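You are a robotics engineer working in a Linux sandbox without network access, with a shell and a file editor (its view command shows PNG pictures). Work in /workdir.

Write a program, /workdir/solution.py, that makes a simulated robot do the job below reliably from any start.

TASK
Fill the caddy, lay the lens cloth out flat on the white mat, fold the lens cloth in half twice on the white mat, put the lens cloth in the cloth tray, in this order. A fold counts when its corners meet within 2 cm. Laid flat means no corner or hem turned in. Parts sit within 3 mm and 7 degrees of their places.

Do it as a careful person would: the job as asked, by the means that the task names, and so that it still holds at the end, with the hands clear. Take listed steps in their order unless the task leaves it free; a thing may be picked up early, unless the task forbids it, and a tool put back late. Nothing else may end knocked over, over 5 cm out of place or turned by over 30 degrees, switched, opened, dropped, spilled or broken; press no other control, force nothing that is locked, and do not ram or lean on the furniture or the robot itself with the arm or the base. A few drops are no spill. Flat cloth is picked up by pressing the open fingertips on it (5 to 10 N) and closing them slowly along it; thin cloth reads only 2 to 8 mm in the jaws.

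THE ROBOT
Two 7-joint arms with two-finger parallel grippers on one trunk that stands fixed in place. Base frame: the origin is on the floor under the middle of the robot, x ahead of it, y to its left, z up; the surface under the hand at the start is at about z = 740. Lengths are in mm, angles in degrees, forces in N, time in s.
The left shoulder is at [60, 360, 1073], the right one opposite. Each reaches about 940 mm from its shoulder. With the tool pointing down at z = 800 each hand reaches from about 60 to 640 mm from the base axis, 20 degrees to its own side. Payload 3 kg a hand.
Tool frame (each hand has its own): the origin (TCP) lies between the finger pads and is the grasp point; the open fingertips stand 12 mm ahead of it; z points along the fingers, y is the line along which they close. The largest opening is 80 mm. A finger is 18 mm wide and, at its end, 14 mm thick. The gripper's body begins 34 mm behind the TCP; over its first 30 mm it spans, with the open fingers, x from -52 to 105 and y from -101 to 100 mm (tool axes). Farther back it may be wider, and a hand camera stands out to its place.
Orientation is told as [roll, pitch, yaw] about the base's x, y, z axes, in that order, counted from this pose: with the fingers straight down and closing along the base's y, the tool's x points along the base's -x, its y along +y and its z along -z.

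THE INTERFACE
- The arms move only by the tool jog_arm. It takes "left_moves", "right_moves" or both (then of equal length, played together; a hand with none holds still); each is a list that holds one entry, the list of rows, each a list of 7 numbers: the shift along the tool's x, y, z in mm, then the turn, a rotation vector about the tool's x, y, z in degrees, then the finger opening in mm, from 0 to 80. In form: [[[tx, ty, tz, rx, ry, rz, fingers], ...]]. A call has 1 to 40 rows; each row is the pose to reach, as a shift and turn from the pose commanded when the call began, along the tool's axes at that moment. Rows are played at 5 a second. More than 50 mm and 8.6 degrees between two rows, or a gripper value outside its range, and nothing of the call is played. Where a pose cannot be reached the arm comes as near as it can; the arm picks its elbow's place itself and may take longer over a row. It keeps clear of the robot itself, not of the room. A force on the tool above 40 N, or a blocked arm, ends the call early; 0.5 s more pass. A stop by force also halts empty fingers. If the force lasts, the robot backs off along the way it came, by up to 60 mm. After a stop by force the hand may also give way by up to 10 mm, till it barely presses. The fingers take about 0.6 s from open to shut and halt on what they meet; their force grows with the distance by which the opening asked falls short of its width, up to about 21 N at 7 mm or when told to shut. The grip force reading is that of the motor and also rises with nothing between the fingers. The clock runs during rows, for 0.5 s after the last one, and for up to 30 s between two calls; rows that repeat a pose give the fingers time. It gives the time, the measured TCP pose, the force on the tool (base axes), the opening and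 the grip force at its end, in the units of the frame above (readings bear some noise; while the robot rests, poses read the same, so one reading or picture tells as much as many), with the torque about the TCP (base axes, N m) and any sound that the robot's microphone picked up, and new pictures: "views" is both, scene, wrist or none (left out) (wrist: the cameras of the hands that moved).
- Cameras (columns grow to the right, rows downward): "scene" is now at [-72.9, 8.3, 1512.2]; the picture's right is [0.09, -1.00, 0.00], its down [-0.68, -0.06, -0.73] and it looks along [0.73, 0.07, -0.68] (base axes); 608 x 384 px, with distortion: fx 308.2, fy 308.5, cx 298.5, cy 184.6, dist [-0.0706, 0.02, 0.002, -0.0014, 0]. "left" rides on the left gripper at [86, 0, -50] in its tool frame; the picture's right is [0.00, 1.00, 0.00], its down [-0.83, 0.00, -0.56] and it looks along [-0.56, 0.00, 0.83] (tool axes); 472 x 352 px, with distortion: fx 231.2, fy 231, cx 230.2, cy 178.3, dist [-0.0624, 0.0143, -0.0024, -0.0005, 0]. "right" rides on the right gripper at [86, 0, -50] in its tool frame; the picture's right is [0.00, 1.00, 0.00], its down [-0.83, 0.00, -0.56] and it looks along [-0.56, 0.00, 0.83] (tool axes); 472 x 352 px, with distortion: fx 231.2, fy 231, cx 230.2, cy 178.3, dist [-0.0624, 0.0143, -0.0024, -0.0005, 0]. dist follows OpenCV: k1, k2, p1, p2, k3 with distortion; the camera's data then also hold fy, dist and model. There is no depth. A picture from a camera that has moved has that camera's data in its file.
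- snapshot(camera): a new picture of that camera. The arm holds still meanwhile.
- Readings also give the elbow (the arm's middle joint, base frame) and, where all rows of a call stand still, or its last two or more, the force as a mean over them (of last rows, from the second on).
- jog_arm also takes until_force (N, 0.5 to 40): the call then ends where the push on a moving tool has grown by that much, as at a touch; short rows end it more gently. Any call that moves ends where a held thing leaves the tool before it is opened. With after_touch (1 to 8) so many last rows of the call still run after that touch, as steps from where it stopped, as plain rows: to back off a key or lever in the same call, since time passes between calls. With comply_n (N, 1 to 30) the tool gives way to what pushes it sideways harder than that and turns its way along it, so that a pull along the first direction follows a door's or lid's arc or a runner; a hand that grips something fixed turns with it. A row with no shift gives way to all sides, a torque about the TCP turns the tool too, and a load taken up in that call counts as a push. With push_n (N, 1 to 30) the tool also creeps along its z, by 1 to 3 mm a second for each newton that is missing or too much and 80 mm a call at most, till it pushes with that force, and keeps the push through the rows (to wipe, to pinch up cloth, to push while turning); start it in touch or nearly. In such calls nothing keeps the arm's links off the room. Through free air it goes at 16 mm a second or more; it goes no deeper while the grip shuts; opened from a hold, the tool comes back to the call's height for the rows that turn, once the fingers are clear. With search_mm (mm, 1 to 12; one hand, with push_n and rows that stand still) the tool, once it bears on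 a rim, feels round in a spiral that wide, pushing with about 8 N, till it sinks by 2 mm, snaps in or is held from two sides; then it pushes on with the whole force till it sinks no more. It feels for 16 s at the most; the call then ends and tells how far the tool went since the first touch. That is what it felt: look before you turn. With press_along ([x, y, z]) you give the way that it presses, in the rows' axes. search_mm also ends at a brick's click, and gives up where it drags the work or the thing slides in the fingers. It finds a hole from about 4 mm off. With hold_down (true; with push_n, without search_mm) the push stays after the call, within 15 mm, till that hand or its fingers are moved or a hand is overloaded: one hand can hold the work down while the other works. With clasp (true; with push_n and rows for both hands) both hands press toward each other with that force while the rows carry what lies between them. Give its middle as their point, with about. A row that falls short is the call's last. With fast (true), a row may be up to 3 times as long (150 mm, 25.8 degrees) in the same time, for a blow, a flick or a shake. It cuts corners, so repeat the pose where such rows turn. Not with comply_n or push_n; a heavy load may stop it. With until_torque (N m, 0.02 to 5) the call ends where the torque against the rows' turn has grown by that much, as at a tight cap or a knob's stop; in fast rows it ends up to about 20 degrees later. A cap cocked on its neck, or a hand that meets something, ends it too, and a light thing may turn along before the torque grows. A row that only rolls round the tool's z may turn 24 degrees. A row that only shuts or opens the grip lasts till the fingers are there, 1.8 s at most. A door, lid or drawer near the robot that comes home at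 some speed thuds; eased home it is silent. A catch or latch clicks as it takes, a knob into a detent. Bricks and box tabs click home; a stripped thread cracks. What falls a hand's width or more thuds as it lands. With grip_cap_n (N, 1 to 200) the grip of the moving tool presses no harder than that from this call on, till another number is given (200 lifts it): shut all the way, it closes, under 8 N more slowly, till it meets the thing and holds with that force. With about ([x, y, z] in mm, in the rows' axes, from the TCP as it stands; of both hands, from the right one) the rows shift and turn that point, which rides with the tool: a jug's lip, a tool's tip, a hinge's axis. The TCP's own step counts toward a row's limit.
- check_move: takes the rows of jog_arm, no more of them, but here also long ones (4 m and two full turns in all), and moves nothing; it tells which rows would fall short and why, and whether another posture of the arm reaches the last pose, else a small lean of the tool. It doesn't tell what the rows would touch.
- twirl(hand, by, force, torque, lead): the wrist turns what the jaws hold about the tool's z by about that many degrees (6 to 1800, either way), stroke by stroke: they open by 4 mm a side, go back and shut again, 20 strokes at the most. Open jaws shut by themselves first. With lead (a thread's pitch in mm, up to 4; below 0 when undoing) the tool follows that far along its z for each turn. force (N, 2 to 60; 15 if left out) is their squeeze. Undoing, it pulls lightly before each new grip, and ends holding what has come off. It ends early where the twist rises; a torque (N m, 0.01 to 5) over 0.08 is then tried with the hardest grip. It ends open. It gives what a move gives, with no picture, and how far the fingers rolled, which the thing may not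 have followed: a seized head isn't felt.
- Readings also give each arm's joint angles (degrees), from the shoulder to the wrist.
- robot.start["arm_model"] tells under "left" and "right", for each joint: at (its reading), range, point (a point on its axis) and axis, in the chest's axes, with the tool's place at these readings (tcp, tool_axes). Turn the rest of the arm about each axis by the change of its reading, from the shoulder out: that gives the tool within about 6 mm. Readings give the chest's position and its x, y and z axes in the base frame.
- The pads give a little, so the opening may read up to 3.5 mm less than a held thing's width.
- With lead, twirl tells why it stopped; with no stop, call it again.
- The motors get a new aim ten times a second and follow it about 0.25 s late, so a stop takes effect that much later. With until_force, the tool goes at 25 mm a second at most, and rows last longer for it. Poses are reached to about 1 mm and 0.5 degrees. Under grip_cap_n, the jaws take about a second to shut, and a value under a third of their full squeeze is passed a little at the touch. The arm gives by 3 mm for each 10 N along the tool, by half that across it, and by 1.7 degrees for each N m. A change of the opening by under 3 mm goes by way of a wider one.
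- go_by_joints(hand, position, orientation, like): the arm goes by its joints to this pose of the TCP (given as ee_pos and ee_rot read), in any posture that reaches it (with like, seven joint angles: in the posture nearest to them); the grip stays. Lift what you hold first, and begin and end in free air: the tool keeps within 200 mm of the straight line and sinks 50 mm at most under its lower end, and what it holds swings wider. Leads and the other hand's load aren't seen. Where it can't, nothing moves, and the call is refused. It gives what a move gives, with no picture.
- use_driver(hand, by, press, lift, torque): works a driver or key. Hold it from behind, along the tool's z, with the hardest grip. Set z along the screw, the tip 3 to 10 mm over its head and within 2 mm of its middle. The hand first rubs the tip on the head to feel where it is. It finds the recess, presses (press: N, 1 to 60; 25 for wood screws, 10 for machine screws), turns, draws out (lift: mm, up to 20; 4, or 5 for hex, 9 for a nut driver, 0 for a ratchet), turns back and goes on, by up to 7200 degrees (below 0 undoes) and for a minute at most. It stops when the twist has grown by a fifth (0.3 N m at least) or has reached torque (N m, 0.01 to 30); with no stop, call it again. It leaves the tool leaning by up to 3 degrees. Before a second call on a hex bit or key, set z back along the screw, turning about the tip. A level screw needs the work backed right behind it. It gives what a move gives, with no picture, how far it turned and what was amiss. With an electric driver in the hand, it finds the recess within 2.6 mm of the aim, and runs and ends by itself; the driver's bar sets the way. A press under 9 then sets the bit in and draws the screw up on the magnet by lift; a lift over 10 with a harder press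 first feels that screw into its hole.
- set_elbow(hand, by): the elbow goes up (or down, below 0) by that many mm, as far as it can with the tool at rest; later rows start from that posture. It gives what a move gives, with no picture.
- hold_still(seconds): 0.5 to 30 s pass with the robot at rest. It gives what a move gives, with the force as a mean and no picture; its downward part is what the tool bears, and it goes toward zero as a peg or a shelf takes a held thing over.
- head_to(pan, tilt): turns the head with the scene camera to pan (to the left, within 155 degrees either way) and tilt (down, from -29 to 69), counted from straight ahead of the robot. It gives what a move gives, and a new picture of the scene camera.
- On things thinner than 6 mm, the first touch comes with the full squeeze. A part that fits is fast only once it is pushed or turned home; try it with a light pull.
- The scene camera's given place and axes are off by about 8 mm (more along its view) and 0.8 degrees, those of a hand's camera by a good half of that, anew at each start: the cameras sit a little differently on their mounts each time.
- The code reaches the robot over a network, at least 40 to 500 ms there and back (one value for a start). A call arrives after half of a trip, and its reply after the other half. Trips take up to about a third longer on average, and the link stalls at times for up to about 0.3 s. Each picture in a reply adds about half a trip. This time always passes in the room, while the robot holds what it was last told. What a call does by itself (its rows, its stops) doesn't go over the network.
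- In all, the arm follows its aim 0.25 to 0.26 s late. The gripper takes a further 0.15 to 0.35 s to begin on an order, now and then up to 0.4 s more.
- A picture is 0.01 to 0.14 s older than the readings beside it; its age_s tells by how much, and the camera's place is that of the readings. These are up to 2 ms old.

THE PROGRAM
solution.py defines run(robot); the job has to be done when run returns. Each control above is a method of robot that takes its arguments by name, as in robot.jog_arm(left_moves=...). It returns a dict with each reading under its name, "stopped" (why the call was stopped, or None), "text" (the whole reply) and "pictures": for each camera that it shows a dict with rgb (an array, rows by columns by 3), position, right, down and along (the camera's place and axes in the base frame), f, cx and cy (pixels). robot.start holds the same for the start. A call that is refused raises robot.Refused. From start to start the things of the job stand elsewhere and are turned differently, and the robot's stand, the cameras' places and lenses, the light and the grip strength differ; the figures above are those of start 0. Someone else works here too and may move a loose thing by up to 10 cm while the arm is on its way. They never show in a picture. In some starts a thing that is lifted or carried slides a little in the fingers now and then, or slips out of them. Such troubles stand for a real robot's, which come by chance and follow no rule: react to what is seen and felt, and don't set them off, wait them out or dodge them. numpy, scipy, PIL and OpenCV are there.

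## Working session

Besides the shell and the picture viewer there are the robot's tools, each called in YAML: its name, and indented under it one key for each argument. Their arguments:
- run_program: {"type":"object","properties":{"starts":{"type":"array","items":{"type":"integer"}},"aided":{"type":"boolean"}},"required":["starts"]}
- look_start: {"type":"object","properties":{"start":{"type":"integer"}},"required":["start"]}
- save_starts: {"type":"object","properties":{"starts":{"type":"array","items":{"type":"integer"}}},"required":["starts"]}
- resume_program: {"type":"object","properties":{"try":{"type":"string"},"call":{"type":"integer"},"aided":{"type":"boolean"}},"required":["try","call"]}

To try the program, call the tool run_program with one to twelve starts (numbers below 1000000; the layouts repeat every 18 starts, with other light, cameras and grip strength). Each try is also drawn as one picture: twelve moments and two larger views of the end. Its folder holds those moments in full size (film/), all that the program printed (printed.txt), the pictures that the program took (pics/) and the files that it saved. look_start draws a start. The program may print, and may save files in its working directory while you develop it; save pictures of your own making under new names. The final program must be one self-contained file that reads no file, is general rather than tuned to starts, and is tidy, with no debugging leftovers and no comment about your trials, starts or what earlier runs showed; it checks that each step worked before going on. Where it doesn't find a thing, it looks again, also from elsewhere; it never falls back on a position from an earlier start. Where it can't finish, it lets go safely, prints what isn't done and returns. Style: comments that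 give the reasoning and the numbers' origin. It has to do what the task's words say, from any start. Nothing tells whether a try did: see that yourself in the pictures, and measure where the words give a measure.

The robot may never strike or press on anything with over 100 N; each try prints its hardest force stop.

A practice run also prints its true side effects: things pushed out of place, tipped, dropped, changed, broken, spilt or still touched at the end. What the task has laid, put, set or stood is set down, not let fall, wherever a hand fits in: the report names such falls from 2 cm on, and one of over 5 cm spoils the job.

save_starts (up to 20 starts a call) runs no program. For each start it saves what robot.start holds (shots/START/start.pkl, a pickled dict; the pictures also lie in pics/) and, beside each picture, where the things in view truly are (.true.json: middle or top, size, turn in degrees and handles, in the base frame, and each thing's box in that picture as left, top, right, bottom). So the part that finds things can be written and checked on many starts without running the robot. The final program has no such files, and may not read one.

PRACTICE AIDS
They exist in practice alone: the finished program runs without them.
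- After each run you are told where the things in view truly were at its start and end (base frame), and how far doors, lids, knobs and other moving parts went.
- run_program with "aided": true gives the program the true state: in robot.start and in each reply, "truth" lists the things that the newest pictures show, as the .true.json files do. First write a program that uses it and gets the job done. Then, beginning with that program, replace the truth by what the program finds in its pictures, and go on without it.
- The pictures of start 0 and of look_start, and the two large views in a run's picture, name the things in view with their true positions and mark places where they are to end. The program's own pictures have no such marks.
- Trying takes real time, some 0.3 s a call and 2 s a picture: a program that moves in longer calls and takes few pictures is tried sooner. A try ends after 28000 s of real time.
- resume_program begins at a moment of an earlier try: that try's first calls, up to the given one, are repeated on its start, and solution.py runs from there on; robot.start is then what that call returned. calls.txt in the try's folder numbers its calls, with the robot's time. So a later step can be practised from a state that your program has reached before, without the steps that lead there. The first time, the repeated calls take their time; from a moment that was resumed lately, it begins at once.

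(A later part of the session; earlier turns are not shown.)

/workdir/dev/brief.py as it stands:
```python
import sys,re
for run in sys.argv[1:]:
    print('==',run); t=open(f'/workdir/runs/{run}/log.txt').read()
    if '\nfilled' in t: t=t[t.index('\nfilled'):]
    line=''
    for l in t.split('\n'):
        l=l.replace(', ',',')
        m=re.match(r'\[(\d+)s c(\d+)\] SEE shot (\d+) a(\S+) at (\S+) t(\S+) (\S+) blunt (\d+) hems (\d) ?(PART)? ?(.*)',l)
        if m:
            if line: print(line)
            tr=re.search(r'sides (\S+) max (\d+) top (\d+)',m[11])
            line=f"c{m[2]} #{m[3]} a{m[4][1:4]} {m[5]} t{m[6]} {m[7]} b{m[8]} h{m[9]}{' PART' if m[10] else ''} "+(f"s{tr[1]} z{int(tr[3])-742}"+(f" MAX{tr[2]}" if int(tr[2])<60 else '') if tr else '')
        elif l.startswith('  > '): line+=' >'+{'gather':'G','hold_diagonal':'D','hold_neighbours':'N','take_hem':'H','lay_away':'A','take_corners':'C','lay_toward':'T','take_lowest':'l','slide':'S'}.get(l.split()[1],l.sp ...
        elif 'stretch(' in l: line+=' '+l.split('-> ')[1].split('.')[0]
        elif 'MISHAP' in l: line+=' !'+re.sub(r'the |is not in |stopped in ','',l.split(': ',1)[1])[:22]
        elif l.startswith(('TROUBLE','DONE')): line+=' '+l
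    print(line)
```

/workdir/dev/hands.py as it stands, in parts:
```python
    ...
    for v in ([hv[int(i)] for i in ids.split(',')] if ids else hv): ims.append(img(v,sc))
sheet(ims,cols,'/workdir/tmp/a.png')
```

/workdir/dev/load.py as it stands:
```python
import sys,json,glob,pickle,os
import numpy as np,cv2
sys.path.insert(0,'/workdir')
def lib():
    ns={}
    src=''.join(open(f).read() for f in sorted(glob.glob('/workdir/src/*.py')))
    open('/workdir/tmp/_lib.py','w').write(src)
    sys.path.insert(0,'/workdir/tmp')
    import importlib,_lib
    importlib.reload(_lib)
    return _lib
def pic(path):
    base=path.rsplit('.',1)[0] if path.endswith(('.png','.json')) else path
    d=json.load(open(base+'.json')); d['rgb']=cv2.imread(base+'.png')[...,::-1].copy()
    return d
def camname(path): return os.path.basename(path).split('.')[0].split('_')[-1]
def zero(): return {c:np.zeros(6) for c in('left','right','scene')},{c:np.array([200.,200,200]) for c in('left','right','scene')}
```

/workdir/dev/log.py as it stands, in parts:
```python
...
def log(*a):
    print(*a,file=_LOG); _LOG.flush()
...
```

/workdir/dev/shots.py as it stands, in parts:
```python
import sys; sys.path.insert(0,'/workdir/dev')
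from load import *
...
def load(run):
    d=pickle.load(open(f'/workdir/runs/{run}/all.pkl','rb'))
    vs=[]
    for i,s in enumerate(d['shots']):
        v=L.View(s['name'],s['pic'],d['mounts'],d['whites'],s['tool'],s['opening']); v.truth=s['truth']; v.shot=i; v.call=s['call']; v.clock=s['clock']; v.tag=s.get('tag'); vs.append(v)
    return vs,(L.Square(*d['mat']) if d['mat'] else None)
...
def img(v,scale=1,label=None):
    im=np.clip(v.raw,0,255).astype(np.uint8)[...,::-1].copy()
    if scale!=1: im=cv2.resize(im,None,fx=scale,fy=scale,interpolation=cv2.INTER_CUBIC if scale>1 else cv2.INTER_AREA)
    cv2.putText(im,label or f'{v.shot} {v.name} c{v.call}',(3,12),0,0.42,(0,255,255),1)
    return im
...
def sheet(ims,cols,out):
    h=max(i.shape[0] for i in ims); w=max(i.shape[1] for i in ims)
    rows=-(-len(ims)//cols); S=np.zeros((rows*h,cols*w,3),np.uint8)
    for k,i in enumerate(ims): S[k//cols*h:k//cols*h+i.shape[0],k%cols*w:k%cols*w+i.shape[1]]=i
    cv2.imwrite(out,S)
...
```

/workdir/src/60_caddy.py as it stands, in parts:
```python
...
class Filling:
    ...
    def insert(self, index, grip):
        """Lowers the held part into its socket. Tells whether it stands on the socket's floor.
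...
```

```bash
cd /workdir; python3 dev/brief.py 094_start{37,38,40,41,43,44,47,49,50} | cut -c1-150; tail -12 runs/094_start42/log.txt | cut -c1-200
```

```text
== 094_start37
c88 #33 a.31 [584,-506] t-41 [236,146] b91 h0 s[206,100,75,201] z46 >G >D >l >l 372 >N 243 >T
c133 #43 a.75 [630,-226] t-5 [249,285] b59 h3 s[277,170,255,234] z22 >H 232 >A
c147 #44 a.78 [705,-211] t-1 [237,285] b27 h3 s[268,184,263,181] z40 >H 232 >T
c160 #45 a.74 [636,-223] t-3 [220,290] b21 h3 s[270,158,267,218] z33 >S
c169 #46 a.90 [795,-221] t0 [272,272] b18 h3 s[272,267,261,267] z13 >S
c177 #47 a.94 [734,-218] t0 [282,278] b20 h3 s[272,277,277,277] z6 >fold_first
c189 #48 a.47 [660,-218] t-0 [140,279] b13 h3 s[275,2,275,3] z10 >fold_second
c229 #56 a.24 [662,-158] t-4 [143,144] b14 h0 s[11,8,7,5] z15 MAX14 >stow >slide_tray
c246 #61 a.24 [662,-158] t-5 [143,144] b16 h0 s[11,8,7,5] z15 MAX14
c255 #62 a.23 [669,-515] t-39 [143,146] b19 h0 s[13,5,10,6] z23 MAX15
c282 #67 a.23 [675,-504] t-40 [142,145] b21 h0 s[9,5,8,5] z21 MAX12 >slide_tray DONE c294 753s
== 094_start38
c90 #34 a.21 [629,-190] t8 [126,185] b72 h0 s[113,77,79,186] z70 >G >D >l >l 344 >N 251 >T
c135 #44 a.79 [642,102] t13 [267,271] b63 h3 s[171,258,267,268] z26 >H 236 >A
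c149 #45 a.81 [730,89] t0 [238,284] b30 h3 s[177,264,198,274] z18 >H 233 >T
c162 #46 a.74 [639,94] t3 [223,282] b26 h3 s[169,268,189,273] z24 >S
c171 #47 a.93 [769,87] t0 [280,276] b20 h3 s[266,263,276,276] z8 >S
c179 #48 a.96 [734,84] t0 [278,278] b12 h3 s[278,278,278,274] z4 >fold_first
c191 #49 a.48 [660,83] t-0 [140,280] b12 h3 s[3,278,1,276] z6 >fold_second
c223 #55 a.24 [662,133] t5 [140,153] b28 h0 s[16,31,12,31] z34 MAX35 >stow >slide_tray
c256 #62 a.24 [661,138] t7 [141,153] b23 h0 s[15,30,14,17] z34 MAX33
c265 #63 a.24 [670,-222] t-31 [156,138] b24 h0 s[12,34,19,6] z49 MAX34
c270 #66 a.24 [669,-222] t-31 [156,138] b22 h0 s[12,34,19,6] z49 MAX34 >slide_tray DONE c282 625s
== 094_start40
c92 #34 a.26 [566,-119] t-21 [206,133] b34 h0 s[164,102,150,153] z48 >G >D >l >l 377 >N 259 >T
c136 #44 a.75 [647,190] t6 [241,273] b38 h3 s[222,258,170,269] z23 >H !row 4 (left hand): hel
c148 #45 a.71 [653,186] t4 [219,288] b36 h3 s[178,256,151,270] z21 >G >D >l >l 373 >N 250 >T
c191 #55 a.73 [635,192] t-3 [223,285] b27 h3 s[266,175,271,169] z14 >H 233 >A
c206 #56 a.81 [740,183] t-4 [246,283] b22 h3 s[269,210,258,191] z30 >H 235 >T
c218 #57 a.68 [627,187] t0 [228,280] b28 h3 s[254,219,271,175] z29 >S
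c227 #58 a.92 [787,182] t0 [276,274] b28 h3 s[259,268,272,256] z15 >S
c234 #59 a.95 [725,188] t2 [278,280] b12 h3 s[276,271,269,267] z11 >fold_first
c246 #60 a.47 [653,177] t-1 [137,286] b21 h3 s[275,20,270,13] z19 >fold_second
c285 #67 a.25 [650,233] t4 [143,151] b26 h0 s[17,10,22,15] z31 MAX33 >stow >slide_tray
c317 #74 a.23 [650,236] t2 [143,143] b27 h0 s[12,10,7,5] z31 MAX15
c326 #75 a.23 [662,-116] t-21 [148,148] b32 h0 s[15,10,20,6] z38 MAX20
c353 #80 a.24 [669,-92] t-21 [149,150] b31 h0 s[14,10,18,6] z37 MAX19 >slide_tray DONE c364 776s
== 094_start41
c89 #33 a.23 [650,-130] t11 [126,189] b57 h0 s[78,90,73,152] z66 >G >D >l !cloth fingers [2.8,0.0 >l 165 >l 363 >N 247 >T
c145 #47 a.74 [630,184] t-6 [225,282] b23 h3 s[275,167,271,175] z10 >H 237 >A
c160 #48 a.78 [746,178] t2 [239,278] b16 h3 s[270,195,272,172] z27 >H 239 >T
c172 #49 a.70 [639,187] t1 [208,286] b17 h3 s[276,151,275,154] z17 >S
c181 #50 a.93 [785,184] t-1 [277,276] b16 h3 s[276,272,266,270] z8 >S
c188 #51 a.96 [737,180] t-1 [280,278] b15 h3 s[274,276,278,276] z5 >fold_first
c200 #52 a.48 [658,181] t-0 [139,281] b11 h3 s[275,2,278,4] z8 >fold_second
c236 #59 a.24 [661,238] t-2 [141,145] b14 h0 s[9,10,7,7] z20 MAX13 >stow >slide_tray
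c260 #65 a.23 [662,238] t-4 [140,145] b12 h0 s[5,10,7,6] z20 MAX11
c269 #66 a.23 [655,-128] t-29 [143,139] b12 h0 s[6,3,5,6] z32 MAX8
c274 #69 a.23 [655,-128] t-30 [144,139] b13 h0 s[6,3,5,6] z32 MAX8 >slide_tray DONE c285 666s
== 094_start43
c87 #33 a.35 [582,-146] t-45 [242,158] b76 h0 s[223,90,83,192] z47 >G >D >l >l >l 365 >N 245 >T
c148 #49 a.80 [654,190] t9 [247,282] b27 h3 s[254,217,273,200] z30 >H 229 >A
c164 #50 a.69 [711,173] t2 [207,282] b20 h3 s[268,202,269,202] z13 >H 240 >T
c176 #51 a.75 [653,186] t2 [226,281] b22 h3 s[264,190,272,193] z18 >S
c185 #52 a.93 [791,181] t-1 [278,274] b14 h3 s[265,271,272,274] z10 >S
c192 #53 a.95 [731,182] t-1 [281,278] b17 h3 s[278,277,270,278] z6 >fold_first
c204 #54 a.48 [658,181] t0 [142,280] b12 h3 s[277,7,272,2] z12 >fold_second
c236 #60 a.24 [652,229] t4 [143,145] b23 h0 s[8,7,12,3] z24 MAX15 >stow >slide_tray
c252 #65 a.24 [652,229] t4 [145,146] b25 h0 s[8,7,12,3] z24 MAX15
c261 #66 a.23 [654,-128] t-27 [145,140] b27 h0 s[6,3,7,6] z40 MAX9
c266 #69 a.23 [653,-128] t-27 [146,140] b27 h0 s[6,3,7,6] z40 MAX9 >slide_tray DONE c277 604s
== 094_start44
c86 #33 a.22 [632,-199] t-5 [122,207] b64 h0 s[110,87,77,209] z65 >G >D >l >l 367 >N 233 >T
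c129 #43 a.67 [628,81] t-8 [225,282] b56 h1 s[262,169,234,151] z21 >G >D >l >l 383 >N !cloth fingers [0.0,1.7
c171 #54 a.47 [580,-18] t44 [270,265] b240 h0 s[264,264,196,244] z29 >G >D >l >l 354 >N 207 >T
c216 #64 a.68 [640,104] t6 [262,254] b58 h2 s[159,255,250,234] z35 >H 215 >A
c231 #65 a.62 [732,67] t0 [202,280] b32 h3 s[187,232,201,269] z23 >H 233 >T
c243 #66 a.73 [632,88] t1 [222,282] b17 h3 s[196,277,149,245] z29 >S
c252 #67 a.93 [764,82] t0 [278,278] b18 h3 s[271,277,270,259] z10 >S
c260 #68 a.95 [733,84] t0 [280,278] b14 h3 s[275,274,275,277] z7 >fold_first
c272 #69 a.48 [659,82] t-1 [142,281] b8 h3 s[1,272,4,276] z9 >fold_second
c315 #77 a.23 [654,131] t1 [140,143] b26 h0 s[9,9,7,13] z31 MAX14 >stow >slide_tray
c332 #82 a.23 [653,130] t2 [141,143] b28 h0 s[9,9,7,13] z31 MAX14
c341 #83 a.21 [668,-230] t-34 [148,139] b27 h0 s[7,11,2,12] z48 MAX12
c346 #86 a.21 [669,-229] t-34 [148,140] b29 h0 s[7,11,2,12] z48 MAX12 >slide_tray DONE c357 768s
== 094_start47
c86 #33 a.30 [588,-168] t-23 [225,166] b95 h0 s[132,75,119,109] z47 >G >D >l >l 372 >N 241 >T
c129 #43 a.72 [638,107] t11 [237,278] b51 h3 s[212,257,140,270] z18 >H 237 >A
c144 #44 a.75 [747,82] t0 [228,278] b20 h3 s[168,267,180,272] z26 >H 234 >T
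c157 #45 a.77 [644,84] t0 [226,286] b18 h3 s[192,273,191,274] z16 >S
c166 #46 a.93 [768,82] t0 [278,274] b14 h3 s[275,266,273,277] z7 >S
c174 #47 a.95 [731,79] t-1 [277,278] b15 h3 s[276,279,275,274] z5 >fold_first
c187 #48 a.48 [661,81] t1 [140,279] b10 h3 s[4,278,3,277] z7 >fold_second
c219 #54 a.28 [639,149] t-10 [175,169] b71 h0 s[142,47,98,35] z29 >G >D >l >l 372 >N 243 >T
c264 #64 a.81 [651,99] t6 [245,275] b21 h3 s[232,259,201,270] z31 >H 235 >A
c277 #65 a.78 [749,78] t0 [240,278] b28 h3 s[215,269,169,255] z31 >H 236 >T
c291 #66 a.76 [647,84] t0 [226,288] b22 h3 s[189,275,189,272] z16 >S
c300 #67 a.93 [767,81] t-1 [278,278] b21 h3 s[252,268,274,264] z14 >S
c307 #68 a.95 [728,84] t0 [280,277] b15 h3 s[276,278,277,271] z9 >fold_first
c319 #69 a.47 [661,82] t0 [141,278] b11 h3 s[10,277,3,272] z11 >fold_second
c354 #75 a.26 [658,134] t0 [154,158] b34 h0 s[40,40,3,32] z22 MAX41 >stow >slide_tray
c393 #82 a.29 [676,104] t-4 [170,184] b59 h0 s[29,92,22,115] z33
c395 #83 a.29 [675,105] t-5 [173,182] b59 h0 s[29,92,22,115] z33 >G >D >l >l 368 >N 234 >T
c439 #93 a.72 [630,102] t5 [235,296] b58 h3 s[261,230,267,153] z19 >H 237 >A
c453 #94 a.79 [732,79] t1 [238,285] b32 h3 s[261,195,270,189] z17 >H 241 >T
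c465 #95 a.74 [634,97] t4 [230,283] b44 h3 s[220,196,272,210] z20 >S
c474 #96 a.92 [768,83] t1 [276,274] b27 h3 s[254,271,275,267] z13 >S
c482 #97 a.94 [729,82] t0 [276,278] b16 h3 s[275,276,273,274] z9 >fold_first
c494 #98 a.47 [660,84] t0 [142,278] b10 h3 s[276,4,274,6] z7 >fold_second >slide_tray TROUBLE dev time cap
== 094_start49
c107 #41 a.29 [547,-62] t-45 [221,162] b102 h0 s[205,77,85,202] z50 >G >D >l >l 321 >l 329 >l 371 >N 223 >T
c176 #59 a.70 [638,261] t15 [223,278] b42 h3 s[213,249,137,267] z25 >G >D >l >l 357 >N 232 >T
c221 #69 a.68 [640,249] t5 [210,273] b20 h3 s[134,251,189,268] z34 >H 227 >A
c235 #70 a.79 [720,216] t5 [237,281] b20 h3 s[199,267,168,273] z19 >H 237 >T
c249 #71 a.74 [644,233] t0 [226,276] b26 h3 s[193,265,196,277] z19 >S
c258 #72 a.91 [785,232] t1 [274,276] b24 h3 s[277,266,258,277] z21 >S
c265 #73 a.94 [729,224] t-3 [276,278] b11 h3 s[278,276,273,275] z11 >fold_first
c277 #74 a.46 [655,222] t0 [136,290] b34 h3 s[15,275,21,277] z17 >H 253 >T
c289 #75 a.72 [633,237] t3 [225,288] b31 h3 s[137,275,187,271] z15 >S
c298 #76 a.69 [819,229] t-1 [219,288] b35 h3 s[136,268,162,267] z17
c300 #77 a.69 [819,229] t-2 [217,290] b33 h3 s[136,268,162,267] z17 >G !cloth fingers [0.1,80.
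c308 #78 a.68 [821,230] t-1 [217,284] b29 h3 s[138,268,156,271] z17 >G >D >l >l 260 >l 265 >l 271 >l 308 !no two opposite corner
c382 #99 a.17 [690,276] t7 [169,116] b86 h0 s[153,104,69,169] z75 >G >D >l >l 350 >N 272 >T !cloth fingers [2.4,0.1
c428 #110 a.57 [628,255] t0 [186,292] b36 h3 s[261,90,260,127] z25 >G >D >l >l 365 >N TROUBLE dev time cap
== 094_start50
c88 #33 a.23 [607,-92] t31 [165,153] b61 h0 s[80,80,89,144] z54 >G >D >l >l 380 >N 236 >T
c131 #43 a.76 [643,197] t2 [234,274] b29 h3 s[226,258,199,277] z35 >H 242 >A
c145 #44 a.79 [746,182] t1 [237,291] b30 h3 s[189,265,184,272] z34 >H 234 >T
c157 #45 a.72 [636,179] t-4 [224,282] b25 h3 s[208,266,192,273] z30 >S
c166 #46 a.92 [785,177] t2 [281,273] b22 h3 s[264,264,274,274] z12 >S
c173 #47 a.95 [734,182] t0 [278,278] b18 h3 s[276,278,278,271] z4 >fold_first
c185 #48 a.48 [658,183] t0 [140,280] b12 h3 s[6,277,4,275] z8 >fold_second
c221 #54 a.24 [658,239] t-9 [174,148] b43 h0 s[42,34,4,70] z33 >G >D >l >l 369 >N 247 >T
c266 #64 a.71 [642,201] t2 [219,288] b36 h3 s[154,255,165,263] z17 >H 234 >A
c281 #65 a.77 [746,175] t0 [234,288] b24 h3 s[188,268,182,265] z27 >H 235 >T
c293 #66 a.73 [630,189] t2 [227,278] b28 h3 s[183,267,172,274] z19 >S
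c302 #67 a.92 [787,179] t1 [277,278] b20 h3 s[245,266,277,267] z15 >S
c309 #68 a.96 [735,184] t1 [280,280] b19 h3 s[276,278,278,273] z7 >fold_first
c321 #69 a.48 [658,182] t-1 [141,278] b11 h3 s[16,278,2,268] z16 >fold_second
c364 #77 a.23 [656,237] t5 [142,157] b30 h0 s[75,34,29,51] z42 >G >D >l >l 280 >l 267 >l 270 >l 274 !no two opposite corner
c437 #98 a.18 [722,219] t5 [193,115] b58 h0 s[63,93,54,85] z62 >G >D >l >l 401 >N TROUBLE dev time cap
   MOVED shot 62 lens cloth [627. 186. 743.] -> [803. 182. 744.] tilt None
[607s c238] SEE shot 62 a0.716 at [811, 181] t0 [228, 280] blunt 36 hems 3  TRUE [[746, 41], [919, 46], [924, 322], [786, 306]] sides [268, 173, 276, 138] max 333 top 759 open 0.78
[609s c240] SEE shot 63 a0.717 at [811, 181] t0 [228, 280] blunt 32 hems 3  TRUE [[746, 41], [919, 46], [924, 322], [786, 306]] sides [268, 173, 276, 138] max 333 top 759 open 0.78
  > take_hem c240
  c245 pinch l [777, 294, 756, -95, 0, 0] w2.4 r [761, 77, 758, 85, 2, 18] w1.7
   c246 off left [817, 294, 836, -95, 0, 0] [-25, 0, -52, 0, 0, 0] [0, 55, 8, 76, -9, 48, -85]
   c246 off right [801, 77, 838, 85, 2, 18] [-31, -2, -62, 0, 0, 0] [24, 89, 19, 18, -4, 62, -60]
[636s c247] !! jog_arm stopped: stopped in row 9 (right hand): the arm was blocked; the commanded pose is now the measured one
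  MISHAP c247 in take_hem: stopped in row 9 (right hand): the arm was blocked; the commanded pose is now the measured one [2.4, 1.7]
TROUBLE the cloth would not lie as it should
   MOVED shot 64 lens cloth [803. 182. 744.] -> [714. 170. 762.] tilt None
real 1435
```

```bash
cd /workdir; for s in 37 38 39 40 41 43 44 45 47 50; do echo == $s; grep -B1 -A8 -E 'VARIANT' runs/094_start$s/log.txt | grep -E 'VARI|SEE|edges|AB p' | sed 's/.*SEE shot \([0-9]*\).*\( t-*[0-9]* \[[0-9, ]*\]\).*TRUE/#\1\2/; s/sides.*//; s/, /,/g' | tr '\n' ' ' | cut -c1-700; echo; done
```

```text
== 37
#48 t-0 [140,279] [[726,-357],[728,-355],[726,-80],[724,-82]]  VARIANT [11,18] edges [[1.5,0.5],[1.5,0.5]] edges [[1.5,0.5],[1.5,0.5]] edges [[0.5,0.0],[-8.0,-8.5]] edges [[1.0,0.5],[-9.0,-9.5]] edges [[0.5,0.0],[-7.5,-8.0]] AB pinched c220 x [727,736,729,717] y [-335,-335,-92,-94] z [3,3,1,2] max 243 l w7.4 r w2.4 

== 38
#49 t-0 [140,280] [[726,222],[726,-56],[727,-57],[727,219]]  VARIANT [16,11] edges [[-1.5,-1.0],[-1.5,-1.0]] edges [[1.5,0.5],[1.5,0.5]] edges [[1.0,-0.5],[-24.0,-22.0]] AB pinched c213 x [736,732,727,724] y [197,-34,-29,194] z [1,1,2,2] max 231 l w2.6 r w8.2 

== 39
#71 t-0 [139,286] [[723,318],[726,306],[700,32],[716,46]]  VARIANT [16,11] edges [[2.5,3.0],[2.5,3.0]] edges [[0.0,-1.5],[0.0,-1.5]] edges [[-4.0,-2.5],[-23.5,-23.5]] #75 t-7 [142,259] [[740,283],[742,278],[713,46],[706,56]]  

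== 40
#60 t-1 [137,286] [[701,31],[710,47],[717,317],[723,306]]  VARIANT [16,11] edges [[-1.5,-0.5],[-1.5,-0.5]] edges [[0.5,0.0],[0.5,0.0]] edges [[-5.5,-4.5],[-19.5,-22.5]] edges [[-6.5,-5.0],[-26.0,-29.5]] AB pinched c276 x [722,720,704,714] y [62,78,299,294] z [1,11,4,1] max 238 l w2.0 r w2.4 

== 41
#52 t-0 [139,281] [[723,42],[725,43],[725,321],[723,317]]  VARIANT [11,18] edges [[-0.5,-1.0],[-0.5,-1.0]] edges [[1.0,1.0],[1.0,1.0]] edges [[0.5,0.5],[-10.5,-11.5]] edges [[1.0,0.5],[-12.5,-13.5]] AB pinched c227 x [723,736,729,716] y [63,68,307,307] z [1,1,1,2] max 244 l w3.1 r w5.8 

== 43
#54 t0 [142,280] [[724,41],[723,48],[723,320],[724,318]]  VARIANT [11,18] edges [[0.0,0.5],[0.0,0.5]] edges [[0.0,0.0],[0.0,0.0]] edges [[-0.5,-1.0],[-17.5,-16.5]] AB pinched c227 x [731,716,718,730] y [65,69,304,302] z [1,2,3,5] max 239 l w2.4 r w5.8 #60 t4 [143,145] [[716,296],[711,290],[715,301],[716,304]]  

== 44
#69 t-1 [142,281] [[724,219],[724,-53],[723,-57],[725,219]]  VARIANT [11,18] edges [[0.5,-0.5],[0.5,-0.5]] edges [[0.5,0.0],[0.5,0.0]] edges [[-0.5,-1.0],[-10.0,-11.0]] edges [[-1.0,-1.0],[-13.0,-13.5]] edges [[-1.5,-1.5],[-14.0,-15.0]] AB pinched c306 x [712,712,729,726] y [198,-37,-37,200] z [5,2,5,11] max 238 l w3.2 r w1.8 

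== 45
#62 t-1 [140,283] [[716,38],[722,42],[725,320],[726,310]]  VARIANT [16,11] edges [[2.0,0.0],[2.0,0.0]] edges [[4.0,3.5],[-0.5,0.0]] edges [[3.5,2.5],[-13.0,-15.0]] edges [[3.5,3.0],[-13.0,-15.0]] edges [[3.5,2.5],[-15.5,-18.0]] AB pinched c259 x [718,729,734,722] y [58,60,300,292] z [2,1,1,2] max 243 l w2.3 r w1.7 

== 47
#48 t1 [140,279] [[728,-58],[726,220],[724,223],[729,-54]]  VARIANT [11,18] edges [[0.5,0.0],[0.5,0.0]] edges [[1.0,1.0],[1.0,1.0]] edges [[0.5,0.5],[-15.5,-16.5]] AB pinched c210 x [730,729,709,731] y [-49,196,203,-30] z [1,2,4,1] max 253 l w1.7 r w1.6 #69 t0 [141,278] [[727,-58],[727,219],[726,222],[721,-50]]  VARIANT [11,18] edges [[1.5,2.0],[1.5,2.0]] edges [[0.5,0.0],[0.5,0.0]] edges [[-1.5,-1.5],[-17.5,-18.0]] AB pinched c345 x [724,748,746,712] y [-46,181,185,-26] z [1,1,1,2] max 232 l w2.5 r w1.9 #98 t0 [142,278] [[724,-56],[725,-52],[726,222],[727,220]]  VARIANT [11,18] edges [[1.5,2.0],[1.5,2.0]] edges [[0.5,0.5],[0.5,0.5]] edges [[-0.5,0.0],[-15.5,-15.5]] 

== 50
#48 t0 [140,280] [[725,43],[726,320],[724,324],[724,49]]  VARIANT [16,11] edges [[-1.0,-1.0],[-1.0,-1.0]] edges [[0.5,0.5],[0.5,0.5]] edges [[-1.0,-1.0],[-23.5,-19.5]] AB pinched c212 x [717,749,743,697] y [54,286,286,59] z [1,1,2,2] max 234 l w2.2 r w2.1 #69 t-1 [141,278] [[725,42],[727,320],[726,322],[714,54]]  VARIANT [16,11] edges [[-1.5,-1.5],[-1.5,-1.5]] edges [[2.5,2.0],[2.5,2.0]] edges [[1.5,1.5],[-19.5,1.5]] edges [[0.5,0.5],[-37.0,0.5]] edges [[0.5,0.5],[-39.5,0.5]] 
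```

```bash
cd /workdir; cat > tmp/pin.py <<'E'
import sys,re; sys.path.insert(0,'/workdir/dev')
from shots import *
ims=[]
for s in sys.argv[1:]:
    run=f'094_start{s}'; vs,mat=load(run)
    for m in re.finditer(r'AB pinched c(\d+)',open(f'/workdir/runs/{run}/log.txt').read()):
        v=[v for v in vs if v.call==int(m[1])-1][0]; im=img(v,.8); cv2.putText(im,s,(150,14),0,.5,(0,0,255),2); ims.append(im)
        w=[u for u in vs if u.call>int(m[1]) and u.name!='scene']
        ims.append(img(w[0],.8) if w else im*0)
sheet(ims,6,'/workdir/tmp/a.png')
E
python3 tmp/pin.py 37 38 40 41 43 44 45 47 50
```

```text
(no output)
```

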